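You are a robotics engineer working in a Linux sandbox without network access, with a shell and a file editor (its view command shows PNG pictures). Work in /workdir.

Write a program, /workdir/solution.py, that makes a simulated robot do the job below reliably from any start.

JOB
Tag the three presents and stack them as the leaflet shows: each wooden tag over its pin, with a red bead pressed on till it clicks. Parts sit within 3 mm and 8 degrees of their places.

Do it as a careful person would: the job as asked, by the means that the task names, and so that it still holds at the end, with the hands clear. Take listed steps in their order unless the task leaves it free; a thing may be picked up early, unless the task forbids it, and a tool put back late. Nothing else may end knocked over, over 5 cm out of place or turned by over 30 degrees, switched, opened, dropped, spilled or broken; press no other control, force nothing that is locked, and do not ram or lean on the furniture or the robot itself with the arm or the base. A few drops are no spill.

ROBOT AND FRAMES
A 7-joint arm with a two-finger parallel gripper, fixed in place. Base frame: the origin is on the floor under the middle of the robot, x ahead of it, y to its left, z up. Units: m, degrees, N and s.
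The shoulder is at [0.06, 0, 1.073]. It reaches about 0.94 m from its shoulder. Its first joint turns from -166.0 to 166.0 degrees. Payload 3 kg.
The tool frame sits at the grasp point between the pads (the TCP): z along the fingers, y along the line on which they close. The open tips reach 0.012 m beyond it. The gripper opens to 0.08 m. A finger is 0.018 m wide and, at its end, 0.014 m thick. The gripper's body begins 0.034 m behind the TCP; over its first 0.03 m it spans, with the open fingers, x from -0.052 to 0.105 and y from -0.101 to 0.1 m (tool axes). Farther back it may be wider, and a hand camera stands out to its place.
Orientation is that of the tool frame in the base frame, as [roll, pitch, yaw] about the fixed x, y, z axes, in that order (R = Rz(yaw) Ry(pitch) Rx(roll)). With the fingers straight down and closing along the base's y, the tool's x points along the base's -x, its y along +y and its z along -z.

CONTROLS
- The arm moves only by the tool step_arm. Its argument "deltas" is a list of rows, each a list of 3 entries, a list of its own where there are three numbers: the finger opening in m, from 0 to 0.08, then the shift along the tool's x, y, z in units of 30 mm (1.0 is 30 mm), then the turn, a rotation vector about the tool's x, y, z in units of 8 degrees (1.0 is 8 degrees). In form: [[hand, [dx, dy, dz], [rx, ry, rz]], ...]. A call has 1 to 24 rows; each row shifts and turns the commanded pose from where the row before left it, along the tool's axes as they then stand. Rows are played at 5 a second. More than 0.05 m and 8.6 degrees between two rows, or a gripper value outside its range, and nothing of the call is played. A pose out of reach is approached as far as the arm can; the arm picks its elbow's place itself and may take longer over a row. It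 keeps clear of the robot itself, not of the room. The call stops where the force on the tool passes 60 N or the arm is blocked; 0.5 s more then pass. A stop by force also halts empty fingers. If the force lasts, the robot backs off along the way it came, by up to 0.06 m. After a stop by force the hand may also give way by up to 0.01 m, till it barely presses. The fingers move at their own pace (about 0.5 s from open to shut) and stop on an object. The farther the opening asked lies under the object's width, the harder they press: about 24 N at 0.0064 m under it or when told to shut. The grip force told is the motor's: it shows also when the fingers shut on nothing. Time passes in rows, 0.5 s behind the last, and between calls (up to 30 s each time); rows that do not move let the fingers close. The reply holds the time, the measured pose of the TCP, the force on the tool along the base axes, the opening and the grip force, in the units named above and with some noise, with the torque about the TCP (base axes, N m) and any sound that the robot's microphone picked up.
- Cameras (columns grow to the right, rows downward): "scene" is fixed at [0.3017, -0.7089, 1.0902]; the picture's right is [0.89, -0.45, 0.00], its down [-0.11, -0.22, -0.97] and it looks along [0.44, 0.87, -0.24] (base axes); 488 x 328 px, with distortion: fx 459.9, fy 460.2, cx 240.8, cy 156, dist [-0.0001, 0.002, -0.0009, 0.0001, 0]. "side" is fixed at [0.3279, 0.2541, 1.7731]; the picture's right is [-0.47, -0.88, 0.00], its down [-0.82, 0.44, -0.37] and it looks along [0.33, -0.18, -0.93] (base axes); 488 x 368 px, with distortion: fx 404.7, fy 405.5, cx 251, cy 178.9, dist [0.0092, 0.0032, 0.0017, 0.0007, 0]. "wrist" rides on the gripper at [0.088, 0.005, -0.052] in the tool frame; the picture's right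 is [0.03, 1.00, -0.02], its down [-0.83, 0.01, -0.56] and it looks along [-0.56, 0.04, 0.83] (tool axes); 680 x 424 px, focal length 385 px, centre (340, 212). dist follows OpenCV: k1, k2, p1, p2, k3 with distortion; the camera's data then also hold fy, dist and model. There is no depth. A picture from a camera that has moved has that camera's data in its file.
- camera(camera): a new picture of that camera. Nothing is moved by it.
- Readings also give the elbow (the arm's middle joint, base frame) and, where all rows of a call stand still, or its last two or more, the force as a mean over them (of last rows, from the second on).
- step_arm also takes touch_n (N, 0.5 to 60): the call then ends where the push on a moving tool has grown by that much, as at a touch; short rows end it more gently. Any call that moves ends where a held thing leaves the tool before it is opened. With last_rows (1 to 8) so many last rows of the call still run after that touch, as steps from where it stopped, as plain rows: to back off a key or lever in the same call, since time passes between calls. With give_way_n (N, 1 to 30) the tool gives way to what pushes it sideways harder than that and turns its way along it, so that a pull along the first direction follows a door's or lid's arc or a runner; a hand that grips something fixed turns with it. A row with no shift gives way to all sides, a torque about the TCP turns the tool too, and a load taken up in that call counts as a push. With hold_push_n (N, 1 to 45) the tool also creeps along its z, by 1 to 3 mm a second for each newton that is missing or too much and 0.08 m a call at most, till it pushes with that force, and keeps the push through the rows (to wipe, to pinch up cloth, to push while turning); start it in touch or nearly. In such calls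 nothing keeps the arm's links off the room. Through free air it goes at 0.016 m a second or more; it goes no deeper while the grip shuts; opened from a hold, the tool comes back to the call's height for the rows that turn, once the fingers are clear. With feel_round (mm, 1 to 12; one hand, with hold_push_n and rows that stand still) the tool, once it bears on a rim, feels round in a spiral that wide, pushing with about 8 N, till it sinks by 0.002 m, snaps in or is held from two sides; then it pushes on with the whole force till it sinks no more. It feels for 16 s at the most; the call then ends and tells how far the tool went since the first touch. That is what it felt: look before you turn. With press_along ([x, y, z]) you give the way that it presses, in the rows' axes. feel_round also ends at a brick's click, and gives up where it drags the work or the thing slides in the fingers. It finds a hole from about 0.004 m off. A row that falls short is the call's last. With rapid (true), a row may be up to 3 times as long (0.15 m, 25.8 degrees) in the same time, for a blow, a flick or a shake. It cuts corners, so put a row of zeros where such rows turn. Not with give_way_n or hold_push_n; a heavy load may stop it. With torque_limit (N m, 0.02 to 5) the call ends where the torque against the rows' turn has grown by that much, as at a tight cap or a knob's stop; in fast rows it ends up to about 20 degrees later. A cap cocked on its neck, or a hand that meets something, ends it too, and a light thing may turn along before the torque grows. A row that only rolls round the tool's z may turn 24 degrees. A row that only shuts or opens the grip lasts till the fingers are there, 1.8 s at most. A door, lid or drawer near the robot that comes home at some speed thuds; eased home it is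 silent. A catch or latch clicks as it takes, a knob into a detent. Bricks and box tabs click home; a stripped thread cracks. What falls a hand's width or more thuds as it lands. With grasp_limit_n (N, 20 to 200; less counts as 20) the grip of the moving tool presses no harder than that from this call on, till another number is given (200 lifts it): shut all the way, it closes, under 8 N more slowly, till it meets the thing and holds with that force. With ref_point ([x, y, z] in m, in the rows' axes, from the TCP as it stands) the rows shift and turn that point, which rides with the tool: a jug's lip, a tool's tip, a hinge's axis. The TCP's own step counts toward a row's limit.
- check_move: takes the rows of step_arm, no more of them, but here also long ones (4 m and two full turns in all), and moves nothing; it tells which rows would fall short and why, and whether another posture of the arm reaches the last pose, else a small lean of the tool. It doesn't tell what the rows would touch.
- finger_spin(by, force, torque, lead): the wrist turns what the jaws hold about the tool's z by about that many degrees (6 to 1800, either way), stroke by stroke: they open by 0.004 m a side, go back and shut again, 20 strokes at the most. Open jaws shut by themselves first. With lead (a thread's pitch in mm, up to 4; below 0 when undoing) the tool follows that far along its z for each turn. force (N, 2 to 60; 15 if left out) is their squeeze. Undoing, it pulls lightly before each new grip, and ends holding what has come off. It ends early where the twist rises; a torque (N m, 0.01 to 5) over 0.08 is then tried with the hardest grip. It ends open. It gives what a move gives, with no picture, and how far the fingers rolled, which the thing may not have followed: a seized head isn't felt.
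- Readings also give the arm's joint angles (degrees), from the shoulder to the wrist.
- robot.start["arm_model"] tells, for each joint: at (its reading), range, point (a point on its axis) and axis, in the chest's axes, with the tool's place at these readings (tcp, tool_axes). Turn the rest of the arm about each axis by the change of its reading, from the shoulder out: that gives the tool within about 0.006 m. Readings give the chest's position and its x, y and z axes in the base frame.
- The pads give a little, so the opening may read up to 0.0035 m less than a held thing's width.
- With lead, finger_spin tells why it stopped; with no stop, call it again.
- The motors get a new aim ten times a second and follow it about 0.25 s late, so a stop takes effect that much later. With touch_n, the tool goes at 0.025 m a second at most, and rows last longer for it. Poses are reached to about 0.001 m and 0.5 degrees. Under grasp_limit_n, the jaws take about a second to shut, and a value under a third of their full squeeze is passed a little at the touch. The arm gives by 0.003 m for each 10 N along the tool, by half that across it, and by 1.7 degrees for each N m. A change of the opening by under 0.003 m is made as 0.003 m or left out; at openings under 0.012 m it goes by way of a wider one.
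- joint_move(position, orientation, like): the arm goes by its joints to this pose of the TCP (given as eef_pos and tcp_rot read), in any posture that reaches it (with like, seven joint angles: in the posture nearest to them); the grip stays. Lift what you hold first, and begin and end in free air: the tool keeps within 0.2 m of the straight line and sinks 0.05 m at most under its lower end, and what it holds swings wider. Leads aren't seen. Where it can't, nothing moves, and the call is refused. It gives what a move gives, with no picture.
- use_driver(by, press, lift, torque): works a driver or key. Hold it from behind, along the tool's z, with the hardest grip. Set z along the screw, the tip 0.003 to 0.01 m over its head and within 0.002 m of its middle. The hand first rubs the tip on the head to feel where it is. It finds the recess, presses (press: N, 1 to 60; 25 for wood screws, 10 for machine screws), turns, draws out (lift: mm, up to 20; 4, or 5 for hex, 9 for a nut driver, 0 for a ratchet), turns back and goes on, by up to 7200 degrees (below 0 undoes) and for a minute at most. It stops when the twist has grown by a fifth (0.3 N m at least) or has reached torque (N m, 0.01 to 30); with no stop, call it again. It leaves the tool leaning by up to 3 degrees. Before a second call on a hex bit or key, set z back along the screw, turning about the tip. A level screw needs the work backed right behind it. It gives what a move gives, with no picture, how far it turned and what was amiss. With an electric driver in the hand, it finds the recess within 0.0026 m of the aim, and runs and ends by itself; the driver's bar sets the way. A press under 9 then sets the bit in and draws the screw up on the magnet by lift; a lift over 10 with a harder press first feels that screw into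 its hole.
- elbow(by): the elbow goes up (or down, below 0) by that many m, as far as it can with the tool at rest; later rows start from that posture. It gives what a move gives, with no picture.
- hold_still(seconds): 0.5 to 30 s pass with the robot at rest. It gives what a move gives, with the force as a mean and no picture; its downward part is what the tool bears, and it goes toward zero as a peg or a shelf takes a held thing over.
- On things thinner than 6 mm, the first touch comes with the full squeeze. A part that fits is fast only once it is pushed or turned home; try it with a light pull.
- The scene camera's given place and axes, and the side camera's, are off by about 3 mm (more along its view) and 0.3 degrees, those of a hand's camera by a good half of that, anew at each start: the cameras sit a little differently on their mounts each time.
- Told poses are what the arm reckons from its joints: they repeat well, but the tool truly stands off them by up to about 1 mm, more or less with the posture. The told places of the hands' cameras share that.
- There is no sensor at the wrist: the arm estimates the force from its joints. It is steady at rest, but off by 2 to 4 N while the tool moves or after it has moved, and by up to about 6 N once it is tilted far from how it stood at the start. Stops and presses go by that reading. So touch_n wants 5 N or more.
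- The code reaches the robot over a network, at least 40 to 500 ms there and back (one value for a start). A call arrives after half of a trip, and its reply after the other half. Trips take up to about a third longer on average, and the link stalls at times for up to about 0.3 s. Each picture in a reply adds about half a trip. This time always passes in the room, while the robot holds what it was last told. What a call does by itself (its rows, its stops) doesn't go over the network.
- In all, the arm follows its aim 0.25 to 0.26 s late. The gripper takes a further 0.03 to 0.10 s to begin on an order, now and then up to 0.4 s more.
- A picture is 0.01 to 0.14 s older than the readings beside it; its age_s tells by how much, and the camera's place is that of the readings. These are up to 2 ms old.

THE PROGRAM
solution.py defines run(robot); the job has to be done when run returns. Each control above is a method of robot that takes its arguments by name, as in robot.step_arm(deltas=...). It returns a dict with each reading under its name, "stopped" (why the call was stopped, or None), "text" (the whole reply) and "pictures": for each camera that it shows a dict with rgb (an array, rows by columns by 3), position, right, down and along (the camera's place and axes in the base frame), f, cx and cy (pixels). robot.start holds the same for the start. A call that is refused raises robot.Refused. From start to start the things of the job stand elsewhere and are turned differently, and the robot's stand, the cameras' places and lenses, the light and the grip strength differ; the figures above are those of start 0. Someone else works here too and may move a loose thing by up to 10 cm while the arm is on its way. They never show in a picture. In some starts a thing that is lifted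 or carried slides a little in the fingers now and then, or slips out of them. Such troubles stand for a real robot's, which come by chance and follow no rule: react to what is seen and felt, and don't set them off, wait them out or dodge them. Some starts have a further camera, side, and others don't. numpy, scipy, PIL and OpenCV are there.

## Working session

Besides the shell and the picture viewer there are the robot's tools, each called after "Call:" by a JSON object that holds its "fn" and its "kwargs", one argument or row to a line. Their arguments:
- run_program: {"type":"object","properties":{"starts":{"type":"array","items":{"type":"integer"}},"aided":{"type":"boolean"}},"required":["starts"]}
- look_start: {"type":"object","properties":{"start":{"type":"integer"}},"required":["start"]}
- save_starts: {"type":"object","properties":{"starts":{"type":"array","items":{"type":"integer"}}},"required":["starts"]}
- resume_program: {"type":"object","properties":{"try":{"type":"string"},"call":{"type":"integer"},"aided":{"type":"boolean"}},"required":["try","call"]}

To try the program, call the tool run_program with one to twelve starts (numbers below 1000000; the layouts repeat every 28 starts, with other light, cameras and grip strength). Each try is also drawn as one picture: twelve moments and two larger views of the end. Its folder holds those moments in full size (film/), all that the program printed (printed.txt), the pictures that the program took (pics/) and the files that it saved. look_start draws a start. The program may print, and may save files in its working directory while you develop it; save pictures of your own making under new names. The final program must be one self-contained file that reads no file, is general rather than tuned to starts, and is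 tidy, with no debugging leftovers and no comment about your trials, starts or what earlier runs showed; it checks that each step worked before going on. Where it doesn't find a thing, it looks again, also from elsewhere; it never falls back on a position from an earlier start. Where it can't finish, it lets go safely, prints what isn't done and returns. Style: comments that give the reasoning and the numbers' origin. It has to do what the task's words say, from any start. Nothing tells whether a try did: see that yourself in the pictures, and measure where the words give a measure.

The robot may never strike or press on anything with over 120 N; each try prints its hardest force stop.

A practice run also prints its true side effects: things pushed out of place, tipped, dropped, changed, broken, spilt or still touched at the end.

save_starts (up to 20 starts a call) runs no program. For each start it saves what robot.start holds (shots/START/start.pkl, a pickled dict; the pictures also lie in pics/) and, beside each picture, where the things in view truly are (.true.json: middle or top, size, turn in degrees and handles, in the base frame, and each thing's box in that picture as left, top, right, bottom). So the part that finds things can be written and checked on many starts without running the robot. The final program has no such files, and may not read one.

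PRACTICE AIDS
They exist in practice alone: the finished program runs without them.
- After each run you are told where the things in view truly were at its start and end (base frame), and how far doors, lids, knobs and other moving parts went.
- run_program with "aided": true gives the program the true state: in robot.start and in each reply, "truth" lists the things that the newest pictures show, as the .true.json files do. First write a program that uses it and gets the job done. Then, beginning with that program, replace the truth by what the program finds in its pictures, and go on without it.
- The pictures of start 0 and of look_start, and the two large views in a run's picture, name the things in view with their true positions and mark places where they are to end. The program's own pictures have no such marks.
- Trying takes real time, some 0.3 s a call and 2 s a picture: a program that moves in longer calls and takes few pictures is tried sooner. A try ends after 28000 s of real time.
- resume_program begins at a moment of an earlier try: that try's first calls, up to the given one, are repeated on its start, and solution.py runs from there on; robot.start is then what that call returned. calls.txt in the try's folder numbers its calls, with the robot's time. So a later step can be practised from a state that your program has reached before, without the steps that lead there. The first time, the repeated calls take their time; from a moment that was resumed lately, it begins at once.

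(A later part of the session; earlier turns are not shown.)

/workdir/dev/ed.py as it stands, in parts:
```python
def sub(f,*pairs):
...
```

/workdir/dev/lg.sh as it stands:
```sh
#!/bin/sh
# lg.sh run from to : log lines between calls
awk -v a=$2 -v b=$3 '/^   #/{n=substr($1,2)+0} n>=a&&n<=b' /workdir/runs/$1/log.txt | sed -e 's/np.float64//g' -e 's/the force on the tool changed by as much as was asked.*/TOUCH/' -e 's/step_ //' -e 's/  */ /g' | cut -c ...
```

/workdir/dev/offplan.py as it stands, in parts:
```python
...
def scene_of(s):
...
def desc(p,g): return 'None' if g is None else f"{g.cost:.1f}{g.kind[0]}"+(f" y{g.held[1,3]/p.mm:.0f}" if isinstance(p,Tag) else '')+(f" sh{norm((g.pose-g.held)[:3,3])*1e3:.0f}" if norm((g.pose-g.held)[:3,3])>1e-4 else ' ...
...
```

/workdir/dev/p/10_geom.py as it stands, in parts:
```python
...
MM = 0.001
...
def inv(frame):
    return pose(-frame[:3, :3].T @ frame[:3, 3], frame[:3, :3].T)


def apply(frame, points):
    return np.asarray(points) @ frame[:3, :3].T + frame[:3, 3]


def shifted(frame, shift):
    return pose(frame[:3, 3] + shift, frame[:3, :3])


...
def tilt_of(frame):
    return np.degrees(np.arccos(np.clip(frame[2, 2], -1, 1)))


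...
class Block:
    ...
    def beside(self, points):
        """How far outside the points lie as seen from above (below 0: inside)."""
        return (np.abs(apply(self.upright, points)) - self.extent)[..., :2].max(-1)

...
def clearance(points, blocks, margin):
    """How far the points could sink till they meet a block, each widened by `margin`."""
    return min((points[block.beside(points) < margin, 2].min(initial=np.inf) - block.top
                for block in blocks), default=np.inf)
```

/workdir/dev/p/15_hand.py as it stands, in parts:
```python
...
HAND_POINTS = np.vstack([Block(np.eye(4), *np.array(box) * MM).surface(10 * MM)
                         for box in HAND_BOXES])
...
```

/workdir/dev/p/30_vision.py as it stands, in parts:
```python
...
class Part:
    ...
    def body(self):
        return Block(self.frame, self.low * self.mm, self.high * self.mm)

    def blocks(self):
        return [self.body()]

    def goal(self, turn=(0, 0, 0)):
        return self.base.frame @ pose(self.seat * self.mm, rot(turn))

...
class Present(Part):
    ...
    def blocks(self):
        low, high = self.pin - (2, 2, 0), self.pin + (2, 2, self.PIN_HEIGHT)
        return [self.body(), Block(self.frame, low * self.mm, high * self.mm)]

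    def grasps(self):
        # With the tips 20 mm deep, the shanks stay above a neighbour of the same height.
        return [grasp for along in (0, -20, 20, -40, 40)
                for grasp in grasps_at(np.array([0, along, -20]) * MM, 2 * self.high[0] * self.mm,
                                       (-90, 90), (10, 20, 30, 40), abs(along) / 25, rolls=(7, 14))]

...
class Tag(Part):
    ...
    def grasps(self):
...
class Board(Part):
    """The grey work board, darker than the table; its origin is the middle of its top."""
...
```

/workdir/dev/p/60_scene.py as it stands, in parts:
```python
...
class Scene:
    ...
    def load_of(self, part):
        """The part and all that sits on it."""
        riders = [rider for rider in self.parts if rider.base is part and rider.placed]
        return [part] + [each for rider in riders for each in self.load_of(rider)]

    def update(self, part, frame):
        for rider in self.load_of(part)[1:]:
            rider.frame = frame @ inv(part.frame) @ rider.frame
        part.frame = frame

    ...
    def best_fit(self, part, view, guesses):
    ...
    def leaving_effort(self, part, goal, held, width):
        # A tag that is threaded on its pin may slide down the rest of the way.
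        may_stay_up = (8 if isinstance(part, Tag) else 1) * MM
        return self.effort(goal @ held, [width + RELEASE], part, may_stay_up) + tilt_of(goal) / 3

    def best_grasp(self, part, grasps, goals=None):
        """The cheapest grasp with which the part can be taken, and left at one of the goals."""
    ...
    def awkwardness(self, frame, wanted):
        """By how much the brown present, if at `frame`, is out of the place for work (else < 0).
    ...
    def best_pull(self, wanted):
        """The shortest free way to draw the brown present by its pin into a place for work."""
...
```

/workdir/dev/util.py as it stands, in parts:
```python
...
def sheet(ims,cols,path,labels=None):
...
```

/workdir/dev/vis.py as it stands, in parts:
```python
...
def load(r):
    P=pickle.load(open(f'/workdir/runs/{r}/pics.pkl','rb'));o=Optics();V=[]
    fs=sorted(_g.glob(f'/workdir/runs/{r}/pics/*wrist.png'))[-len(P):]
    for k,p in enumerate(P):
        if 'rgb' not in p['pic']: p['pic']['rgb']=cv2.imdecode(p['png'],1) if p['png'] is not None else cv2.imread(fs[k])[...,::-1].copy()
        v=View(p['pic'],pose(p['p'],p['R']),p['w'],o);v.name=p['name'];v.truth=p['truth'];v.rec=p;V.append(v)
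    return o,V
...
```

```bash
cd /workdir/dev; cat p/70_job.py
```

```text
# ---------------------------------------------------------------- the job

RELEASE = 8 * MM            # how much wider than a part the fingers open to leave it
HOVER = 30 * MM             # the height of the last look before a grasp
PRESS_LIMIT = 52            # N: push fits take up to 42, and the arm stops itself at 60


class Setback(Exception):
    """A step hasn't worked; it is begun again with a new look."""


class Job:
    def __init__(self, robot):
        self.robot = robot
        self.arm = Arm(robot)
        self.scene = Scene()
        self.held = None        # the part in the hand,
        self.hold = None        # the tool's pose in that part's frame,
        self.held_width = 0.0   # and the opening with which it was taken

    # ------------------------------------------------------------ getting about

    def travel(self, target, opening=None):
        """Go up, over everything that is in the way, and down to `target`."""
        arm, scene = self.arm, self.scene
        load = scene.load_of(self.held) if self.held else []
        points = [HAND_POINTS, finger_points(arm.width), finger_points(opening or arm.width)]
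        points += [apply(inv(arm.tool), part.body().surface(0.01)) for part in load]
        points, obstacles = np.vstack(points), scene.obstacles(load)
        path = arm.sweep(target)
        allowed = max(scene.trespass(path[0]), scene.trespass(target)) + 0.015
        heights = []
        for tool in path:
            height = tool[2, 3] + max(0, 0.01 - clearance(apply(tool, points), obstacles, 0.02))
            if scene.trespass(tool) > allowed:      # the palm then passes over a bottle's height
                height = max(height, scene.board.frame[2, 3] + 0.25)
            heights.append(height)
        # Without dips, and up one step early, since the arm cuts corners.
        heights = ndimage.maximum_filter1d(heights, 3)
        heights = np.minimum(np.maximum.accumulate(heights),
                             np.maximum.accumulate(heights[::-1])[::-1])
        path = [shifted(tool, UP * (z - tool[2, 3])) for tool, z in zip(path, heights)]
        arm.aim = arm.tool
        if heights[0] > arm.tool[2, 3] + 0.02:
            self.check(arm.move(path[0]))
        if opening is not None:
            arm.opening = min(opening, WIDE)
        if clearance(apply(target, points), obstacles, 0.02) > 0.01:
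            self.check(arm.move(*path, target, rest=1))
        else:
            self.check(arm.move(*path))
            self.check(arm.move(target, rest=1, touch_n=10))
        arm.lift_elbow()

    def check(self, stopped):
        """Follow the held part after a move; see that it is still there and the move complete."""
        part = self.held
        if part:
            self.scene.update(part, self.arm.tool @ inv(self.hold))
            if stopped:
                self.arm.grip(0)
            if self.arm.width < self.held_width / 3:
                self.held = None
                raise Setback(f"the {part.name} slipped out of the fingers")
        if stopped:
            raise Setback(f"the arm was stopped ({stopped})")

    def look_at(self, point, distance, heading):
        self.travel(self.arm.view_pose(point, distance, heading), None if self.held else WIDE)
        return self.arm.look()

    # ------------------------------------------------------------ finding things

    def overview(self, angle):
        """A picture of a table of usual height, over the whole depth of the arm's reach."""
        return self.look_at(polar(angle, 0.62, 0.75), 0.5, angle)

    def first_sight(self):
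        """Find the brown present, beginning where the room's camera is pointed."""
        brown = self.scene.brown
        camera = self.robot.start["pictures"]["scene"]
        aim = max(range(-150, 151, 5), key=lambda angle:
                  unit(polar(angle, 0.7, 0.75) - camera["position"]) @ camera["along"])
        for angle in aim + np.array([0, 25, -25, 50, -50, 80, -80, 110, -110, 145, -145]):
            if abs(angle) < 160:
                view = self.overview(angle)
                plane = level_pose(polar(angle, 0.66, 0.795), angle)
                fit = self.scene.best_fit(brown, view, search_part([view], brown, plane, (0.3, 0.35), 3))
                if fit and fit.count > 250:
                    brown.frame = fit.frame
                    return view
        raise Setback("the brown present is nowhere to be seen")

    def calibrate(self, views):
        """Fit the camera's mounting and the kit's size to pictures of the brown present."""
        brown = self.scene.brown
        # The first picture has told its direction; its distance goes with its size.
        eye, first, trials = views[0].camera[:3, 3], brown.mm, []
        for brown.mm in first * np.arange(0.92, 1.13, 0.02):
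            guess = level_pose(eye + (brown.frame[:3, 3] - eye) * brown.mm / first,
                               yaw_of(brown.frame))
            trials.append((fit_part(views, brown, guess, (5, 5, 5, 1, 1, 2), (12, 8, 5)), brown.mm))
        fit, brown.mm = max(trials, key=lambda trial: trial[0].score)
        fit = fit_part(views, brown, fit.frame, (20, 20, 20, 1, 1, 5),
                       (12, 10, 8, 5, 3, 3, 2, 2, 2, 2), calibrate=True)
        scores = [fit_part([view], brown, fit.frame, [0.001] * 6, (2,)).score for view in views]
        trace("calibrated", brown.mm * 1e3, self.arm.optics.correction[:3, 3] * 1e3, fit.frame, np.array(scores))
        if min(scores) < 0.45:
            brown.mm, self.arm.optics.correction = first, np.eye(4)
            raise Setback("the pictures of the brown present don't agree")
        brown.frame = fit.frame
        for part in (*self.scene.parts, self.scene.board):
            part.mm = brown.mm

    def touch_off(self):
        """Pictures can't tell how high the camera sits over the fingertips: feel it."""
        arm, brown = self.arm, self.scene.brown
        top = brown.frame[:3, 3]
        self.travel(hand_pose(top + UP * (TIP + 12 * MM), azimuth(top)), 0.0)
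        arm.sink(28 * MM, 2 * MM, 6)
        error = arm.tool[2, 3] - TIP - top[2]
        arm.rise(HOVER)
        trace("touch", error * 1e3)
        if abs(error) > 10 * MM:
            raise Setback("the brown present's top isn't where it was seen")
        arm.optics.correction = shifted(arm.optics.correction, -error * arm.mount[2, :3])
        brown.frame = level_pose(top + UP * error, yaw_of(brown.frame))

    def survey(self):
        self.scene = Scene()
        self.arm.optics.correction = np.eye(4)
        scene, brown, board = self.scene, self.scene.brown, self.scene.board
        views = [self.first_sight()]
        top = brown.frame[:3, 3]
        angle = azimuth(top)
        side = np.copysign(20, azimuth(self.arm.tool[:3, 3]) - angle)
        views += [self.overview(angle + side), self.overview(angle - side)]
        # Near and far pictures tell the size; turning the hand tells where the camera sits.
        self.calibrate(views + [self.look_at(top, distance, angle + turn)
                                for distance, turn in ((0.2, -80), (0.3, 30), (0.24, 140))])
        self.touch_off()

        plane = level_pose(brown.at(-UP * Present.HEIGHT), angle - 90)
        fits = [fit_part(views, board, guess, (20, 20, 0.001, 0.001, 0.001, 5),
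                         (20, 12, 8, 5, 3, 2), brown.blocks())
                for guess in search_part(views, board, plane, (0.3, 0.25), 3, yaw_range=90)]
        fit = max(fits, key=lambda fit: fit.score, default=None)
        trace("board", [(f.score, f.count) for f in fits], fit.frame)
        if fit is None or fit.score < 0.3:
            raise Setback("the board isn't to be seen")
        board.frame = fit.frame

        sightings = [(spot, self.look_at(spot, 0.38, azimuth(spot)))
                     for spot in board.at([(-240, 0, 0), (240, 0, 0)])]
        if not any(scene.measure(brown, view) for _, view in sightings[::-1]):
            self.find(brown)
        for part in scene.parts[1:]:
            fits = [scene.search(part, view, spot, 0.27, [board.frame[2, 3]])
                    for spot, view in sightings]
            if any(fits):
                part.frame = max(filter(None, fits), key=lambda fit: fit.evidence).frame
        for part in scene.parts:
            if part.frame is None:
                self.find(part)
        # The board's outline doesn't tell its ends apart; the tags are at the end with the fittings.
        if sum(apply(inv(board.frame), tag.middle())[0] for tag in scene.tags) < 0:
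            board.frame = board.frame @ level_pose((0, 0, 0), 180)

    def find(self, part):
        """Look for a part round its last place, from several sides, then all over the board."""
        scene = self.scene
        spots = list(scene.board.at([(x, 0, 0) for x in (-330, -110, 110, 330)]))
        looks = [(spot, 0.36, turn) for turn in (0, 90) for spot in spots]
        if part.frame is not None:
            last = np.r_[part.middle()[:2], scene.board.frame[2, 3] + 0.02]
            looks = [(last, 0.33, turn) for turn in (0, 90, 180, -90)] + looks
        for spot, distance, turn in looks:
            view = self.look_at(spot, distance, azimuth(spot) + turn)
            # A search bears 2 cm of error in height, so the stack's three storeys will do.
            levels = scene.board.frame[2, 3] + np.arange(3) * Present.HEIGHT * part.mm
            fit = scene.search(part, view, spot, 0.24, levels)
            if fit:
                known = part.frame
                scene.update(part, fit.frame)
                near = 0.3 if part is scene.brown else 0.2
                if scene.measure(part, self.look_at(part.middle(), near, azimuth(spot) + turn)):
                    return
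                scene.update(part, known)
        raise Setback(f"the {part.name} is nowhere to be seen")

    def locate(self, part, heading):
        near = 0.3 if part is self.scene.brown else 0.2
        if not self.scene.measure(part, self.look_at(part.middle(), near, heading)):
            self.find(part)

    # ------------------------------------------------------------ taking and leaving

    def seize(self, part, grasp):
        arm, scene = self.arm, self.scene
        planned = part.frame @ grasp.pose
        self.travel(shifted(planned, UP * HOVER), grasp.opening)
        seen = scene.measure(part, arm.look())
        target = part.frame @ grasp.pose
        if not seen or apart(planned, target)[0] > 6 * MM:
            raise Setback(f"the {part.name} isn't where it was")
        self.check(arm.settle(shifted(target, UP * HOVER), 1 * MM))
        depth = arm.tool[2, 3] - target[2, 3]
        if grasp.kind == "flat":
            # Only 3 mm of edge stand up: feel for the ground, then just clear it.
            arm.sink(depth + 6 * MM, force=6)
            if arm.tool[2, 3] > target[2, 3] + 1.5 * MM:
                raise Setback(f"the fingers met something at the {part.name}")
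            if arm.tool[2, 3] > target[2, 3] - 2.5 * MM:
                arm.rise(arm.tool[2, 3] - arm.aim[2, 3] + 0.4 * MM)
            else:       # the tag lies on something narrow, over which the fingers have to shut
                arm.settle(target, 1.5 * MM, above=0.3 * MM)
        else:
            self.check(arm.sink(depth))
        arm.grip(0)
        # The pads give by up to 3.5 mm, and a tag may shift into a narrower hold.
        if not max(0.3 * grasp.width, grasp.width - 7 * MM) < arm.width < grasp.width + 5 * MM:
            arm.grip(grasp.opening)
            raise Setback(f"the fingers missed the {part.name}")

    def take(self, part, grasp):
        self.seize(part, grasp)
        self.held, self.hold, self.held_width = part, grasp.held, self.arm.width
        part.placed = False
        self.check(self.arm.rise(0.02))
        self.measure_held(self.arm.look())

    def measure_held(self, view):
        self.check(None)
        if not self.scene.measure(self.held, view, in_hand=True):
            raise Setback(f"the {self.held.name} isn't seen in the fingers")
        trace("hold change", self.hold @ inv(self.arm.tool) @ self.held.frame)
        self.hold = inv(self.held.frame) @ self.arm.tool

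    def let_go(self):
        self.check(None)
        self.held = None
        self.arm.grip(self.arm.width + RELEASE + 1 * MM)
        self.arm.rise(HOVER)

    def put_aside(self):
        """Leave the held part on a free piece of the board."""
        place = self.scene.free_place(self.held, self.hold, self.held_width)
        if place is not None:
            self.travel(shifted(place @ self.hold, UP * 0.012))
        ground = self.scene.board.frame[2, 3]
        self.arm.sink(self.held.at(UP * self.held.low[2])[2] - ground + 2 * MM, force=6)
        self.let_go()

    def bring(self, gap):
        """Carry the held part to `gap` above its goal; gives the tool's pose at the goal.

        Part and base are measured in one picture, so that errors of arm and camera cancel.
        """
        part, scene, arm = self.held, self.scene, self.arm
        turn = None
        for _ in range(5):
            efforts = {each: scene.leaving_effort(part, part.goal(each), self.hold, self.held_width)
                       for each in part.TURNS}
            if turn is None or efforts[turn] > min(efforts.values()) + 1:
                turn = min(efforts, key=efforts.get)
            if efforts[turn] == np.inf:
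                raise Setback(f"the {part.name} can't be put in place as it is held")
            planned = part.goal(turn) @ self.hold
            self.travel(shifted(planned, UP * gap))
            view = arm.look()
            self.measure_held(view)
            if not scene.confirm(part.base, view):
                self.find(scene.brown)
                if part.base is not scene.brown:
                    self.locate(part.base, azimuth(part.base.middle()))
            elif apart(planned, part.goal(turn) @ self.hold)[0] < 4 * MM:
                return part.goal(turn) @ self.hold
        raise Setback(f"the {part.name} couldn't be lined up")

    def set_present(self):
        arm = self.arm
        target = self.bring(HOVER)
        self.check(arm.settle(shifted(target, UP * 4 * MM), 0.4 * MM))
        arm.sink(arm.tool[2, 3] - target[2, 3] + 1.5 * MM, 2 * MM, 6)
        self.let_go()

    def thread_tag(self):
        arm, tag = self.arm, self.held
        pin = Present.PIN_HEIGHT * tag.mm
        for _ in range(4):
            target = self.bring(pin + 6 * MM)
            self.check(arm.settle(shifted(target, UP * (pin + 2 * MM)), 0.3 * MM,
                                  inv(self.hold)[:3, 3]))
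            room = self.scene.room_under(arm.tool, [arm.width + RELEASE], tag)
            stopped = arm.sink(min(room, arm.tool[2, 3] - target[2, 3]) - 0.7 * MM, 1.5 * MM, 6)
            # A tag that has met the pin's tip swings up in the fingers with hardly any force.
            self.measure_held(arm.look())
            aside, above, _ = tag.error()
            trace("threaded", stopped, np.array(tag.error()) * (1e3, 1e3, 1))
            if aside < 1.8 * MM and above < pin - 2.5 * MM:
                return self.let_go()
            self.check(arm.rise(pin + 6 * MM))
        raise Setback(f"the {tag.name} didn't go over its pin")

    def thread_bead(self):
        arm, bead = self.arm, self.held
        pin = (Present.PIN_HEIGHT - Tag.THICKNESS) * bead.mm
        target = self.bring(pin + 12 * MM)
        # The bore catches the pin from about 1 mm off. Sliding round on the pin's tip would
        # drag the light present along, so further tries are made in hops.
        hops = [(0, 0)] + [(1.4, angle) for angle in (0, 180, 60, 240, 120, 300)]
        hops += [(2.7, angle) for angle in (0, 180, 30, 210, 150, 330, 90, 270)]
        for radius, angle in hops:
            spot = target @ pose(rot(UP * angle) @ (radius * MM, 0, 0))
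            self.check(arm.settle(shifted(spot, UP * (pin + 2.5 * MM)), 0.3 * MM,
                                  inv(self.hold)[:3, 3]))
            arm.sink(arm.tool[2, 3] - spot[2, 3] - 2 * MM, 1.2 * MM, 5)
            trace("bead down", radius, angle, (arm.tool - spot)[:3, 3] * 1e3)
            if arm.tool[2, 3] < spot[2, 3] + pin / 2:
                return self.let_go()
            arm.rise(spot[2, 3] + pin + 2.5 * MM - arm.aim[2, 3])
        raise Setback("the bead didn't go over its pin")

    def press(self, bead):
        """Press a bead home with the shut fingertips; in a grip it would slide at 14 N."""
        arm = self.arm
        top = bead.goal()[:3, 3] + UP * (Bead.RADIUS + Bead.CLICK_WAY) * bead.mm
        poses = [hand_pose(top + UP * TIP, yaw_of(bead.goal(turn))) for turn in bead.TURNS]
        target = min(poses, key=lambda tool: apart(tool, arm.tool)[1] / 200
                     + self.scene.effort(shifted(tool, -UP * 4 * MM), [0], bead))
        self.travel(shifted(target, UP * 0.015), 0.0)
        arm.settle(shifted(target, UP * 3 * MM), 0.5 * MM)
        start, idle, clicks = arm.tool, arm.force, arm.clicks
        for _ in range(24):
            push = arm.force - idle
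            if arm.clicks > clicks or push[2] > PRESS_LIMIT or arm.tool[2, 3] < target[2, 3] - 7 * MM:
                break
            # The arm yields 1 mm to 1.8 N and bends outward by a sixth of that. Unless the aim
            # makes up for it, and for sideways push and drift, the present is dragged along.
            down = np.clip((PRESS_LIMIT - push[2]) / 3, 1, 3) * MM
            aside = 0.1 * MM * push + 0.7 * (start - arm.tool)[:3, 3]
            if push[2] > 2:
                aside -= outward(top) * down / 6
            if arm.move(shifted(arm.aim, aside * (1, 1, 0) - UP * down), stride=2 * MM, rest=2):
                break
        bead.clicked = arm.clicks > clicks
        arm.move(start, stride=4 * MM)
        arm.rise(HOVER)

    # ------------------------------------------------------------ the steps

    def make_workable(self, kind):
        """Draw the brown present by its pin to where parts of a kind can be taken and put on."""
        scene, arm, brown = self.scene, self.arm, self.scene.brown
        grasps = brown.pin_grasps(1.5 + Tag.THICKNESS * scene.tags[0].placed,
                                  2 * Bead.RADIUS if scene.beads[0].placed else 3)
        for _ in range(4):
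            wanted = scene.room_wanted([part for part in self.undone() if isinstance(part, kind)])
            if scene.awkwardness(brown.frame, wanted) < 0:
                return
            pull = scene.best_pull(wanted)
            trace("pull", pull * 1e3, scene.awkwardness(brown.frame, wanted), len(wanted))
            grasp = scene.best_grasp(brown, grasps, [shifted(brown.frame, pull)])
            if grasp is None or norm(pull) < 8 * MM:
                return
            self.seize(brown, grasp)
            start = arm.tool
            arm.move(shifted(arm.aim, pull), stride=5 * MM, touch_n=15)
            scene.update(brown, shifted(brown.frame, (arm.tool - start)[:3, 3]))
            arm.grip(grasp.opening)
            arm.rise(HOVER)
            self.locate(brown, azimuth(brown.middle()))

    def transfer(self, part):
        """Take a part to its goal; by way of the board if no one grasp serves both ends."""
        scene = self.scene
        for _ in range(3):
            goals = [part.goal(turn) for turn in part.TURNS]
            grasp = scene.best_grasp(part, part.grasps(), goals)
            heading = azimuth(part.middle()) + (twist_of(part.frame @ grasp.pose) if grasp else 0)
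            self.locate(part, heading)
            if part.in_place(0.8):
                return
            grasp = scene.best_grasp(part, part.grasps(), goals)
            trace("grasp", part.name, desc(part, grasp))
            if grasp:
                self.take(part, grasp)
                {Present: self.set_present, Tag: self.thread_tag, Bead: self.thread_bead}[type(part)]()
                return
            by_pin = part.pin_grasps() if isinstance(part, Present) else []
            grasp = scene.best_grasp(part, part.grasps() + by_pin)
            if grasp is None:
                break
            trace("relay", part.name, desc(part, grasp))
            self.take(part, grasp)
            self.put_aside()
        raise Setback(f"the {part.name} can't be gripped where it lies")

    def verify(self, part):
        """Look at a part that the hand has just left on its base."""
        tool = self.arm.tool
        view = self.look_at(part.middle(), 0.18, azimuth(tool[:3, 3]) + twist_of(tool))
        part.placed = False
        part.placed = (self.scene.confirm(part.base, view) and self.scene.measure(part, view)
                       and part.in_place())
        trace("VERIFY", part.name, part.placed, np.array(part.error()) * (1e3, 1e3, 1))
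        if not part.placed:
            raise Setback(f"the {part.name} doesn't sit right on the {part.base.name}")

    def install(self, part):
        self.make_workable(type(part))
        if not part.placed:
            clicks = self.arm.clicks
            self.transfer(part)
            if isinstance(part, Bead):
                part.clicked = self.arm.clicks > clicks
            self.verify(part)
        if isinstance(part, Bead) and not part.clicked:
            self.press(part)
            self.verify(part)
            if not part.clicked:
                raise Setback(f"the bead on the {part.base.name} didn't click")

    def inspect(self):
        """Measure the whole stack anew, from further sides for what the first doesn't show."""
        scene = self.scene
        unseen = [scene.brown] + [part for part in scene.parts if part.placed]
        middle = scene.brown.at(UP * 25)
        headings = sorted(yaw_of(scene.brown.frame) + np.array([-90, 90]),
                          key=lambda heading: abs(wrap(heading - azimuth(middle) - TWIST_MIDDLE)))
        for heading in (headings[0], yaw_of(scene.brown.frame), headings[1]):
            if unseen:
                view = self.look_at(middle, 0.25, heading)
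                unseen = [part for part in unseen if not scene.measure(part, view)
                          or (part.base and not part.in_place(1.4))]
        for part in scene.parts[1:]:
            trace("INSPECT", part.name, part in unseen, np.array(part.error()) * (1e3, 1e3, 1))
        for part in unseen:
            part.placed = False

    def recover(self):
        """After a setback: get clear, with an empty hand."""
        self.arm.rise(0.02)
        try:
            self.check(None)
            if self.held:
                self.put_aside()
        except Setback:
            if self.held:
                self.arm.sink(0.15, force=6)
                self.held = None
                self.arm.grip(self.arm.width + RELEASE)
                self.arm.rise(HOVER)

    def persist(self, step, *arguments, tries=6):
        for left in reversed(range(tries)):
            try:
                return step(*arguments)
            except Setback as setback:
                trace("SETBACK", setback)
                self.recover()
                if not left:
                    raise
                print(f"Trying again: {setback}.")

    def undone(self):
        return [part for part in self.scene.parts[1:]
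                if not part.placed or (isinstance(part, Bead) and not part.clicked)]

    def work(self):
        self.persist(self.survey, tries=3)
        for _ in range(3):
            for part in self.undone():
                self.persist(self.install, part)
            self.persist(self.inspect)
            if not self.undone():
                return


def run(robot):
    job = Job(robot)
    try:
        job.work()
    except (Setback, robot.Refused) as reason:
        print(f"Giving up: {reason}.")
        job.recover()
    job.arm.rise(0.05)
    for part in job.undone():
        print(f"Not done: the {part.name} on the {part.base.name}.")
    if not job.undone():
        print("Done: the presents are stacked and tagged, and all three beads have clicked.")
```

```bash
cd /workdir/dev; cat dbg.py; echo -----; cat offplan.py; echo -----; cat rep.py; echo ----; cat tb2.py; echo ----; cat vis.py; echo ---; cat util.py; cat ed.py
```

```text
import pickle,traceback,time
np.set_printoptions(suppress=True,precision=2,linewidth=200)
PICS=[]
LOG=open('log.txt','w',buffering=1)
def log(*a): print(*a,file=LOG)
def show(F): return f'{np.round(F[:3,3]*1e3,1)} yaw {yaw_of(F):.1f} tilt {tilt_of(F):.1f}'
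def trace(*a): log(*[show(x) if isinstance(x,np.ndarray) and x.shape==(4,4) else round(float(x),3) if isinstance(x,float) else x for x in a])
def desc(p,g): return 'None' if g is None else f"{g.cost:.1f}{g.kind[0]} y{g.held[1,3]/p.mm:.0f} sh{norm((g.pose-g.held)[:3,3])*1e3:.0f} L{np.int32(np.round(lean_of(g.pose)[:2]))} tw{twist_of(p.frame@g.pose):.0f}"
class Spy:
    def __init__(s,r): s.r=r;s.start=r.start;s.Refused=r.Refused;s.n=0;s.last=r.start
    def __getattr__(s,name):
        def call(**k):
            o=getattr(s.r,name)(**k);s.n+=1
            if name=='camera':
                PICS.append(dict(name=str(s.n),pic={a:b for a,b in o['pictures'][k['camera']].items() if a!='rgb'},png=cv2.imencode('.png',np.asarray(o['pictures'][k['camera']]['rgb']))[1] if KEEP else None,p=np.array(s.last['eef_pos']),R=Rotation.from_euler('xyz',s.last['tcp_rot'],degrees=True).as_matrix(),w=s.last['gripper_width'],truth=o.get('truth'),
                   state=[(p.frame,p.placed) for p in JOB[0].scene.parts],mm=JOB[0].scene.brown.mm,corr=JOB[0].arm.optics.correction,board=JOB[0].scene.board.frame))
                log(f'   #{s.n} pic {len(PICS)-1}')
                for t in o.get('truth') or []:
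                    key=(t['name'],tuple(t.get('centre',())),t.get('yaw'),t.get('tilt'))
                    if key not in SEEN and any(w in t['name'] for w in ('present',' tag','bead')): SEEN.add(key);log('      TRUTH',*key)
            elif 'eef_pos' in o:
                s.last=o;ex={a:b for a,b in o.items() if a not in ('stopped','text','t','eef_pos','tcp_rot','force','moment','gripper_width','grasp_force','joint angles','elbow','chest position','chest axes','truth','pictures','mean force') and 'joints allow' not in a}
                log(f"   #{s.n} {o['t']} {name[:5]} n={len(k.get('deltas',[]))}",{a:b for a,b in k.items() if a!='deltas'} or '',np.array(o['eef_pos'])*1e3,'F',o.get('mean force',o['force']),'w',round(o['gripper_width']*1e3,1),'q',[round(x) for x in o['joint angles']],(o['stopped'] or '')[:110],ex or '')
            return o
        return call
KEEP=False;SEEN=set();JOB=[];_run=run;_init=Job.__init__
def _i(s,r): JOB.append(s);_init(s,r)
Job.__init__=_i
def run(robot):
    r=Spy(robot)
    try: _run(r)
    except Exception: log(traceback.format_exc());print(traceback.format_exc()[-400:])
    finally: pickle.dump(PICS,open('pics.pkl','wb'));print('t',r.last['t'],'calls',r.n,'pics',len(PICS),'cpu %.0f'%time.process_time())
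-----
from vis import *
import sys
QUIET[0]=1
def scene_of(s):
    T=truth(s);S=Scene();g=lambda n:[t for t in T if t['name'].startswith(n)]
    sc=g('big brown')[0]['size'][0]/.25
    for p,t in zip(S.parts,sum([g(n) for n in ('big brown','slim green','starry','reindeer','nutcracker','candy','red bead')],[])):
        p.mm=sc*MM;p.frame=true_frame(p,t,sc)
    S.board.mm=sc*MM;z=S.brown.frame[2,3]-.045*sc
    B=g('tagging board') or (s<12 and [t for t in truth(s+28) if t['name']=='tagging board'])
    if B: S.board.frame=level_pose([*B[0]['centre'][:2],z],B[0]['yaw'])
    else:
        a,b,c=[t.middle() for t in S.tags];yaw=np.degrees(np.arctan2(*(a-c)[1::-1]))
        S.board.frame=level_pose([*((a+b+c)/3)[:2],z],yaw)@pose((-.2545*sc,-.061*sc,0))
    return S
def desc(p,g): return 'None' if g is None else f"{g.cost:.1f}{g.kind[0]}"+(f" y{g.held[1,3]/p.mm:.0f}" if isinstance(p,Tag) else '')+(f" sh{norm((g.pose-g.held)[:3,3])*1e3:.0f}" if norm((g.pose-g.held)[:3,3])>1e-4 else '')+(f" L{np.int32(np.round(lean_of(g.pose)[:2]))}" if norm(lean_of(g.pose))>1 else '')
if __name__=='__main__':
  for s in eval(sys.argv[1]):
    S=scene_of(s);o=f'{s}: ';t0=time.time();b0=S.brown.frame
    for p in S.parts[1:]:
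        for _ in range(4):
            w=S.room_wanted([q for q in S.parts[1:] if not q.placed and type(q) is type(p)])
            if S.awkwardness(S.brown.frame,w)<0: break
            pull=S.best_pull(w);g=S.best_grasp(S.brown,S.brown.pin_grasps(1.5+3.1*S.tags[0].placed),[shifted(S.brown.frame,pull)])
            o+=f'PULL{np.int32(pull@S.board.frame[:3,:2]*1e3)}{"w"*(len(w)>0)}{"" if g else "NOGRASP"} '
            if g is None or norm(pull)<.008: break
            F=S.brown.frame;n=round(norm(pull)/.005)
            for k in range(n):
                pin=apply(F,S.brown.pin*p.mm);lv=pin-F[:3,3];F=pose(pin+pull/n,rot(np.degrees(np.cross(lv,pull/n)/(norm(S.brown.high*p.mm)**2+lv@lv))))@pose(-pin)@F
            S.update(S.brown,F)
        g=S.best_grasp(p,p.grasps(),[p.goal(t) for t in p.TURNS])
        if g is None or g.cost>1.3 or isinstance(p,Tag): o+=f'{p.name[:4]} {desc(p,g)} | '
        p.frame=p.goal();p.placed=True
    print(o,f'moved {apart(b0,S.brown.frame)[0]*1e3:.0f}/{apart(b0,S.brown.frame)[1]:.0f} {time.time()-t0:.0f}s')
-----
# rep.py NNN [v] : short report of a batch
import sys,glob,re
for d in sorted(glob.glob(f'/workdir/runs/{sys.argv[1]}_*'),key=lambda d:int(d.split('start')[1])):
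    L=open(d+'/log.txt').read().splitlines()
    s=int(d.split('start')[1]);out=[]
    n=0;ins=[];g='';seen={}
    for l in L:
        m=re.match(r'\s+#(\d+) ',l)
        if m: n=m.group(1)
        if l.startswith('grasp'): g=l[6:];th=0
        if l.startswith('threaded'): th+=1
        if l.startswith(('SETBACK','relay','pull','Traceback','note')) or (l.startswith('VERIFY') and 'False' in l) or (l.startswith('bead down') and not l.startswith('bead down 0 0')) or (l.startswith('threaded') and th>1):
            seen[l]=seen.get(l,0)+1
            if seen[l]<3: out.append(f"   {n} {l[:130]}"+(f' <{g}>' if l.startswith(('SETBACK','threaded')) else ''))
        elif l.startswith('INSPECT'):
            v=[float(x) for x in re.findall(r'\d+\.\d*',l)];ins.append(('!' if 'True' in l else '')+f'{v[0]:.1f}'+(f'/{v[2]:.1f}' if 'bead' not in l else ''))
    print('==',d.split('/')[-1],'L',s%28,'n',n,' '.join(ins))
    for o in out: print(re.sub(r'(?<=\S) +',' ',o))
----
from vis import *
QUIET[0]=1
D=pickle.load(open('beads.pkl','rb'))
E0=Bead.edges;ims=[];lab=[]
def mk(rec):
    v=View(rec['pic'],pose(rec['p'],rec['R']),rec['w'],Optics());v.rec=rec;return v,scene_at(v)
M=[(n,k,*mk(r),c) for n,k,r,c in D]
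for ch,sg in (((.3,-1,0),.5),((.3,-1,0),.7),((.4,-1.3,0),.85),((.6,-1.3,0),.75)):
    Bead.edges=lambda s,e:(*E0(s,e)[:3],np.full(60,sg))
    R={};rng=np.random.default_rng(0)
    for n,kind,v,S,c in M:
        p=S.beads[0];p.channel=np.float32(ch or (0,0,0))
        f=fit_part([v],p,pose(c+rng.uniform(-1,1,3)*(.0015,.0015,0)),(20,20,.3,.001,.001,.001),(8,6,4,3,3,2,2),S.blocks(S.beads))
        if sg==.7 and f.score<.68 and len(ims)<24: ims.append(overlay(v,p,f.frame,S.blocks(S.beads),2)[60:220,60:220]);lab.append(n)
        if f.count>=12: R.setdefault(kind,[]).append((f.score,norm((f.frame[:3,3]-c)[:2])*1e3))
    print(ch,sg)
    for k,r in R.items(): r=np.array(r);print('   ',k,'score',np.percentile(r[:,0],[0,3,10,50]),'err',np.percentile(r[:,1],[50,90,97,100]))
sheet(ims,8,'../v/a.png',lab);C=[]
for n,kind,v,S,c in M:
    k=pattern_colours(v,S.beads[0],pose(c),S.blocks(S.beads))
    if k: C.append((k[0][0]/(k[0][1]+1e-3),k[1][0]/(k[1][1]+1e-3)))
C=np.array(C);print(np.percentile(C[:,0],[0,1,5,50]),np.percentile(C[:,1],[50,95,99,100]),np.percentile(C[:,0]/C[:,1],[0,1,5]))
----
import glob as _g,time,os
for _f in sorted(_g.glob('/workdir/dev/p/*.py')): exec(compile(open(_f).read(),_f,'exec'))
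from util import *
np.set_printoptions(suppress=True,precision=2,linewidth=200)
def show(F): return f'{np.round(F[:3,3]*1e3,1)} yaw {yaw_of(F):.1f} tilt {tilt_of(F):.1f}'
QUIET=[0]
def trace(*a):
    if not QUIET[0]: print(*[show(x) if isinstance(x,np.ndarray) and x.shape==(4,4) else round(float(x),3) if isinstance(x,float) else x for x in a])
def load(r):
    P=pickle.load(open(f'/workdir/runs/{r}/pics.pkl','rb'));o=Optics();V=[]
    fs=sorted(_g.glob(f'/workdir/runs/{r}/pics/*wrist.png'))[-len(P):]
    for k,p in enumerate(P):
        if 'rgb' not in p['pic']: p['pic']['rgb']=cv2.imdecode(p['png'],1) if p['png'] is not None else cv2.imread(fs[k])[...,::-1].copy()
        v=View(p['pic'],pose(p['p'],p['R']),p['w'],o);v.name=p['name'];v.truth=p['truth'];v.rec=p;V.append(v)
    return o,V
def scene_at(v):
    S=Scene();p=v.rec;v.optics.correction=p['corr'];S.board.frame=p['board'];S.board.mm=p['mm']
    for part,(f,pl) in zip(S.parts,p['state']): part.frame=f;part.placed=pl;part.mm=p['mm']
    return S
def overlay(v,shape,frame,blocks=(),k=2,im=None):
    if im is None: im=cv2.resize(np.uint8(255*(v.rgb/255)**.7),None,fx=k,fy=k,interpolation=cv2.INTER_CUBIC)
    pts,pull,off,found,_=match_edges(v,shape,frame,2,blocks)
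    for u,o,f in zip(v.project(pts),off,found):
        cv2.circle(im,tuple(np.int32(np.round(((u+.5)*k-.5)*16))),14,(0,255,0) if f and abs(o)<.7 else (255,255,0) if f and abs(o)<1.5 else (0,80,255),-1,cv2.LINE_AA,4)
    return im
def true_frame(part,t,s):
    if isinstance(part,Present): return level_pose([*t['centre'][:2],t['centre'][2]+.0165*s],t['yaw'])
    return level_pose(t['centre'],t['yaw'])@pose(-(part.low+part.high)/2*s*MM)
---
import json,pickle,glob,numpy as np,cv2
def truth(s):
    T={}
    for f in sorted(glob.glob(f'/workdir/shots/{s}/pics/*.true.json')):
        for t in json.load(open(f))['things']:
            T[(t['name'],tuple(t.get('centre',t.get('top',[]))))]=t
    return list(T.values())
def start(s): return pickle.load(open(f'/workdir/shots/{s}/start.pkl','rb'))
def sheet(ims,cols,path,labels=None):
    h=max(i.shape[0] for i in ims);w=max(i.shape[1] for i in ims)
    rows=(len(ims)+cols-1)//cols
    S=np.zeros((rows*h,cols*w,3),np.uint8)
    for k,i in enumerate(ims):
        if i.ndim==2: i=np.dstack([i]*3)
        S[k//cols*h:k//cols*h+i.shape[0],k%cols*w:k%cols*w+i.shape[1]]=i
        if labels is not None: cv2.putText(S,str(labels[k]),(k%cols*w+4,k//cols*h+18),0,0.6,(255,255,0),2)
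    cv2.imwrite(path,S[...,::-1])
def sub(f,*pairs):
    import glob
    p=glob.glob('/workdir/dev/p/%s*.py'%f)[0] if f[0].isdigit() else f
    g=open(p).read()
    for a,b in zip(pairs[::2],pairs[1::2]):
        assert g.count(a)==1,(g.count(a),a)
        g=g.replace(a,b)
    open(p,'w').write(g)
```

View /workdir/start0/pics/000_side.png

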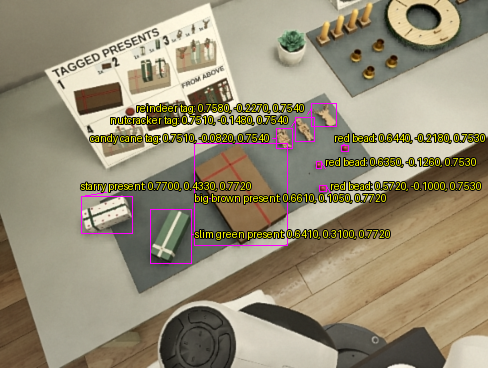

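```bash
cd /workdir/dev; cp -r p old/p017; cat > e10.py <<'EOF'
from ed import sub
sub('10','import collections\n','import collections\nimport contextlib\n')
sub('30',
'''    TURNS = [(0, 0, 0)]         # the ways''',
'''    MIN_COUNT = 20              # so many edge samples show that it is where it was expected
    CANDIDATES = 4              # how many likely places a search examines
    TURNS = [(0, 0, 0)]         # the ways''',
'''    STEP, YAW_STEP, MIN_SCORE = 1.8 * MM, 360, 0.55
    TOLERANCE = 2 * MM, 3 * MM, 360
''','''    STEP, YAW_STEP, MIN_SCORE, SURE_SCORE = 1.8 * MM, 360, 0.55, 0.7
    MIN_COUNT, CANDIDATES = 12, 12      # the fingers leave a short arc, and much else is round
    TOLERANCE = 4 * MM, 3 * MM, 360     # if not on its pin, it lies a radius or more away
''',
'(r, r, r), (0.5, -0.7, -0.3))','(r, r, r), (0.3, -1.0, 0.0))',
'''        # In the hand's shadow it may be duller than the paper behind it: any contrast will do.
        return rim, np.cross(sight, out), out, np.zeros(len(out), bool)''',
'''        # In the hand's shadow it may be duller than what is behind it: other contrasts count a bit.
        return rim, np.cross(sight, out), out, np.full(len(out), 0.7)''',
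'ball[0] > 1.6 * ball[1]','ball[0] > 2 * ball[1]')
sub('40',
'signed = signed[chosen] | isinstance(part, Tag)     # blurred, wood is lighter than its rim',
'signed = (signed[chosen] > 0) | isinstance(part, Tag)   # blurred, wood is lighter than its rim',
'spread = np.array([7 * MM] * 3 + [12] * 3) * 0.6 ** stage',
'spread = np.minimum(part.SLACK, np.repeat((7, 12), 3)) * np.repeat((MM, 1), 3) * 0.6 ** stage')
sub('60',
'''        self.board = Board()
''','''        self.board = Board()
        self.margin = 5 * MM        # what the hand's body keeps from things beside it
''',
'''    def best_fit(self, part, view, guesses):
        fits = []
''','''    def best_fit(self, part, view, guesses, credit=lambda frame: 1):
        fits = []
''',
'''            if own and fit.count >= 20 and fit.score >= part.MIN_SCORE:
                fits.append(fit)
        return max(fits, key=lambda fit: fit.evidence, default=None)
''','''            enough = fit.count >= (part.MIN_COUNT if guess is known else 36)
            if own and enough and fit.score >= part.MIN_SCORE and credit(fit.frame):
                fits.append(fit)
        return max(fits, key=lambda fit: (credit(fit.frame), fit.evidence), default=None)

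    def credit(self, frame):
        """How likely a find is to be real. The leaflet stands aslant, 8 cm behind the board."""
        if self.board.frame is not None and self.board.body().beside(frame[:3, 3]) < 0.04:
            return 2
        return int(tilt_of(frame) < 15)
''',
'''(reach, reach), 4,
                                   self.blocks(self.load_of(part)))
        return self.best_fit(part, view, guesses)''',
'''(reach, reach), part.CANDIDATES,
                                   self.blocks(self.load_of(part)))
        return self.best_fit(part, view, guesses, self.credit)''',
'''clearance(apply(tool, HAND_POINTS), others, 5 * MM) - 1 * MM''',
'''clearance(apply(tool, HAND_POINTS), others, self.margin) - 1 * MM''')
EOF
python3 e10.py; cat sv.py; cat lq.sh; ls ../runs | tail -14
```

```text
# sv.py run k1 k2 ... (or run:k) : pictures with the state known at the NEXT picture (suffix b: state before; r: raw; f: fittings only)
from vis import *
import sys
ims=[];ks=sys.argv[2:];z=2 if len(ks)==1 else 1;R={}
for a in ks:
    run=sys.argv[1]
    if ':' in a: s,a=a.split(':');run=run.split('_')[0]+'_start'+s
    if run not in R: R[run]=load(run)
    o,V=R[run]
    k=int(a.rstrip('brf'));v=V[k];S=scene_at(V[min(k+(a[-1]!='b'),len(V)-1)]);im=None
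    for p in S.parts:
        if p.frame is not None and a[-1] not in 'rf': im=overlay(v,p,p.frame,S.blocks([p]),z,im)
    if im is None: im=cv2.resize(np.uint8(255*(v.rgb/255)**.7),None,fx=z,fy=z)
    if a[-1]=='f':
        for b in S.board.fittings():
            c=v.project(apply(b.frame,np.array([(-1,-1,1),(1,-1,1),(1,1,1),(-1,1,1)])*b.half))
            cv2.polylines(im,[np.int32(((c+.5)*z-.5)*16)],True,(0,255,255),1,cv2.LINE_AA,4)
    ims.append(im)
sheet(ims,min(2,len(ims)),'../v/a.png',ks)
#!/bin/sh
/workdir/dev/lg.sh $1 $2 $3 ${4:-150} | grep -v -e " rest " | sed -e 's/q \[[^]]*\] *//' -e 's/\[\[.*//' -e "s/{'touch_n': \([0-9]*\)}/T\1/"
016_start21
016_start5
017_start10
017_start15
017_start16
017_start17
017_start2
017_start20
017_start3
017_start4
017_start5
017_start6
017_start8
017_start9
```

```bash
cd /workdir/dev; cat > e11.py <<'EOF'
from ed import sub
sub('60',
'''    def free_place(self, part, held, width):
        """The nearest pose on the board where a held part can be left and easily taken again."""
''','''    @contextlib.contextmanager
    def at_turn_of(self, part):
        """For planning ahead, with room to spare: all that comes before `part` is in its place."""
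        frames, margin = [each.frame for each in self.parts], self.margin
        for each in self.parts[1:self.parts.index(part)]:
            each.frame = each.goal()
        self.margin = 2 * margin
        yield
        self.margin = margin
        for each, frame in zip(self.parts, frames):
            each.frame = frame

    def hemmed_in(self, part, frame, limit):
        """Whether a part that lies at `frame` costs more than `limit` once its turn has come."""
        with self.at_turn_of(part):
            self.update(part, frame)
            return self.best_grasp(part, part.grasps(), part.goals(), limit) is None

    def free_place(self, part, held, width):
        """The nearest pose on the board where a held part can be left and easily taken again."""
''',
'''        for _, place in sorted(places, key=lambda entry: entry[0]):
            points = apply(place, outline)
            if (board.beside(points).max() < -5 * MM and clearance(points, others, 0.025) > 0
                    and self.leaving_effort(part, place, held, width) < np.inf):
                return place
        return None
''','''        places = [place for _, place in sorted(places, key=lambda entry: entry[0])
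                  if board.beside(apply(place, outline)).max() < -5 * MM
                  and clearance(apply(place, outline), others, 0.03) > 0]
        for limit, place in itertools.product((4.5, 7, np.inf), places[:300:2]):
            if (self.leaving_effort(part, place, held, width) < limit
                    and (limit == np.inf or not self.hemmed_in(part, place, limit))):
                return place
        return None
''',
'''    def best_grasp(self, part, grasps, goals=None):
        """The cheapest grasp with which the part can be taken, and left at one of the goals."""
        best, least = None, np.inf
''','''    def best_grasp(self, part, grasps, goals=None, limit=np.inf):
        """The cheapest grasp with which the part can be taken, and left at one of the goals."""
        best, least = None, limit
''')
sub('30','''    def error(self, point''','''    def goals(self):
        return [self.goal(turn) for turn in self.TURNS]

    def error(self, point''')
EOF
python3 e11.py
cat > op2.py <<'EOF'
from offplan import *
for s in eval(sys.argv[1]):
    S=scene_of(s);o=f'{s}: ';t0=time.time()
    if S.awkwardness(S.brown.frame,np.zeros((0,3)))>0: S.update(S.brown,shifted(S.brown.frame,S.best_pull(np.zeros((0,3)))));o+='PULL '
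    for p in S.parts[1:]:
        with S.at_turn_of(p): g=S.best_grasp(p,p.grasps(),p.goals())
        if g is None or g.cost>2.5:
            n=S.best_grasp(p,p.grasps())
            o+=f'{p.name[:4]} {desc(p,g)} (now {desc(p,n)})'
            if n and (g is None or g.cost>5):
                f=S.free_place(p,n.held,n.width)
                if f is not None:
                    o+=f' -> {np.int32(apply(inv(S.board.frame),f[:3,3])[:2]*1e3)}';p.frame=f
                    with S.at_turn_of(p): o+=desc(p,S.best_grasp(p,p.grasps(),p.goals()))
            o+=' | '
    print(o,f'{time.time()-t0:.0f}s')
EOF
nproc; for r in 'range(0,7)' 'range(7,14)' 'range(14,21)' 'range(21,28)'; do OMP_NUM_THREADS=1 python3 op2.py "$r" > "/tmp/o_$r.txt" 2>&1 & done; wait; cat /tmp/o_range*.txt | sort -n
```

```text
2
0: star 4.2s L[30  0] (now 3.4s L[30  0]) | rein 2.7s y-41 sh2 (now 2.3s y-41 sh2) | cand 2.6s y-15 sh4 (now 1.6s y-15 sh4) |  5s
1:  3s
2: PULL cand None (now None) | red  3.5s L[ 0 40] (now 3.6s L[-20  35]) |  7s
3: rein 4.2s y-36 sh6 L[-10   0] (now 2.6s y-41 L[-20   0]) | nutc 4.5s y-40 L[20  0] (now 3.9s y-40 L[20  0]) | cand None (now 4.2f y-15 L[10  0]) -> [-112  -56]4.4f y-15 L[10  0] |  14s
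4: star None (now 6.3s L[  0 -14]) -> [-295   36]0.3s | rein 4.0f y-41 (now 3.0s y-46 sh2 L[20  0]) | nutc 2.7s y-48 (now 2.3s y-48) | cand None (now None) |  6s
5: gree 4.1s L[30  0] (now 4.1s L[30  0]) | rein 3.8s y-41 sh6 (now 1.5s y-41 sh6) | cand 5.0f y-15 (now 3.3f y-15) |  5s
6: rein 3.4s y-41 sh2 L[-10   0] (now 2.2s y-36 sh2 L[-10   0]) | cand None (now 1.2s y-15 sh6) -> [-210  -38]3.5f y-15 |  5s
7: cand 4.6f y-15 L[-5  0] (now 4.5f y-15 L[-5  0]) |  4s
8: cand None (now None) |  4s
9: rein 5.6s y-41 L[-20   0] (now 3.2s y-41 L[-20   0]) -> [-242  -18]3.3f y-41 | cand None (now None) |  7s
10: rein 3.5f y-41 (now 2.2s y-46 sh4 L[-10   0]) | cand 3.5f y-15 (now 3.3f y-15) |  5s
11: rein 2.9s y-41 L[-10   0] (now 2.3s y-41 L[-10   0]) | cand None (now 0.2s y-12) -> [-186   18]3.4f y-15 |  8s
12:  3s
13: star 2.9s (now 2.8s) | cand 3.6f y-15 (now 3.7f y-15 L[5 0]) |  6s
14: cand 3.7f y-15 (now 3.1f y-15) |  3s
15: gree 9.7s L[-20  14] (now 9.5s L[-20  14]) -> [-239  -19]0.3s | red  3.6s L[-35 -20] (now 0.0s) |  4s
16: cand None (now None) |  5s
17: PULL gree None (now None) | rein 3.7s y-41 sh4 L[10  0] (now 3.2s y-41 sh4 L[10  0]) | nutc 4.2s y-40 L[20  0] (now 3.8s y-40 L[20  0]) |  5s
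18: cand None (now None) |  5s
19: rein 3.9s y-41 sh2 L[10  0] (now 3.2s y-41 sh2 L[10  0]) |  4s
20: PULL gree None (now None) | rein 2.7s y-41 (now 2.1s y-41) | cand None (now 1.5s y-15 sh2) -> [-131  -56]4.0f y-15 L[5 0] |  11s
21: star None (now None) | rein 4.8s y-41 L[-20   0] (now 2.6s y-41 L[-20   0]) |  4s
22: cand None (now 1.7s y-15 sh2) -> [-131  112]4.4f y-15 |  21s
23: rein 3.8s y-41 sh4 (now 3.3s y-41 sh4) | nutc 2.6s y-40 (now 2.1s y-40) | cand 3.3f y-15 (now 3.0f y-15) |  6s
24:  3s
25: PULL star None (now None) | rein 3.6s y-36 L[-10   0] (now 2.4s y-41 L[-20   0]) | red  2.8s L[ 15 -26] (now 2.7s L[ 15 -26]) |  5s
26: nutc 2.5s y-40 (now 2.1s y-40) |  2s
27: rein 2.5s y-41 sh6 (now 1.9s y-41 sh6) | cand None (now 4.7f y-15) -> [-174  -58]3.6f y-15 |  4s
```

```bash
cd /workdir/runs; for s in 2 3 4 6 8 9 17 20; do echo "== $s"; grep -n -B1 -A0 "touch_n': 15" 017_start$s/log.txt | sed -e 's/q \[[^]]*\] *//' | cut -c1-140 | grep -v '^--' | head -4; grep ^pull 017_start$s/log.txt | head -2; done
```

```text
== 2
74-   #43 91.4 step_ n=2  [382.7 379.2 812.2] F [0.77, -1.08, 0.92] w 1.9 
75:   #44 93.2 step_ n=6 {'touch_n': 15} [395.6 400.9 812. ] F [1.0, -1.4, -1.0] w 1.9 
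pull [12.5  21.65  0.  ] 0.001 0
== 3
142-   #71 153.1 step_ n=2  [651.7 484.1 804.1] F [0.04, -0.97, 1.03] w 2.2 
143:   #72 157.3 step_ n=16 {'touch_n': 15} [595.9 540.9 804.2] F [3.9, -1.6, 0.3] w 2.2 
315-   #151 329.9 step_ n=2  [597.  539.2 806.6] F [1.07, 0.65, 0.44] w 2.1 
316:   #152 333.3 step_ n=12 {'touch_n': 15} [558.6 578.  806.7] F [3.0, -3.2, 0.5] w 2.1 
pull [-56.57  56.57   0.  ] 0.061 2446
pull [-38.89  38.89   0.  ] 0.031 2446
== 4
163-   #87 168.5 step_ n=2  [537.9 568.9 809.8] F [-0.1, -2.33, 0.85] w 2.2 
164:   #88 171.0 step_ n=8 {'touch_n': 15} [507.5 587.  809.5] F [0.1, -1.8, 1.1] w 2.2 
pull [-30.31  17.5    0.  ] 0.018 2446
== 6
134-   #67 115.4 step_ n=2  [534.9 629.9 811.9] F [-2.48, 0.52, 2.17] w 2.2 
135:   #68 118.6 step_ n=13 {'touch_n': 15} [476.9 645.9 811.8] F [0.0, -2.1, -0.5] w 1.9 
pull [-57.96  15.53   0.  ] 0.032 2446
== 8
171-   #81 137.6 step_ n=2  [380.5 537.6 813.3] F [0.07, -2.38, 0.02] w 2.0 
172:   #82 141.0 step_ n=14 {'touch_n': 15} [330.1 587.7 813.2] F [-0.1, -5.5, -1.6] w 2.0 
pull [-49.5  49.5   0. ] 0.031 2446
== 9
149-   #74 142.0 step_ n=2  [ 755.1 -294.7  810.6] F [-1.56, -0.71, 2.13] w 2.0 
150:   #75 145.4 step_ n=13 {'touch_n': 15} [ 725.4 -243.6  810.6] F [-0.1, -1.8, 0.6] w 2.0 
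pull [-30.    51.96   0.  ] 0.032 2446
== 17
60-   #29 67.0 step_ n=2  [691.8 582.5 801.1] F [-1.17, 2.3, -0.43] w 2.3 
61:   #30 72.5 step_ n=20 {'touch_n': 15} [599.9 558.  799.3] F [-0.9, 3.6, -0.5] w 2.3 
pull [-91.76 -24.59   0.  ] 0.074 0
== 20
71-   #31 74.8 step_ n=2  [650.5 579.3 809.4] F [2.24, 0.29, 0.95] w 2.3 
72:   #32 81.0 step_ n=23 {'touch_n': 15} [544.9 607.1 809.3] F [-1.0, 1.1, 2.0] w 2.3 
pull [-106.25   28.47    0.  ] 0.037 0
```

```bash
cd /workdir/dev; python3 - <<'EOF'
from vis import *
ims=[]
for s in (2,4,8,9,16,3):
    o,V=load(f'017_start{s}');ims.append(cv2.resize(np.uint8(255*(V[7].rgb/255)**.7)[:330,60:600],None,fx=.85,fy=.85))
sheet(ims,3,'../v/a.png',[2,4,8,9,16,3])
EOF
```

```text
(no output)
```

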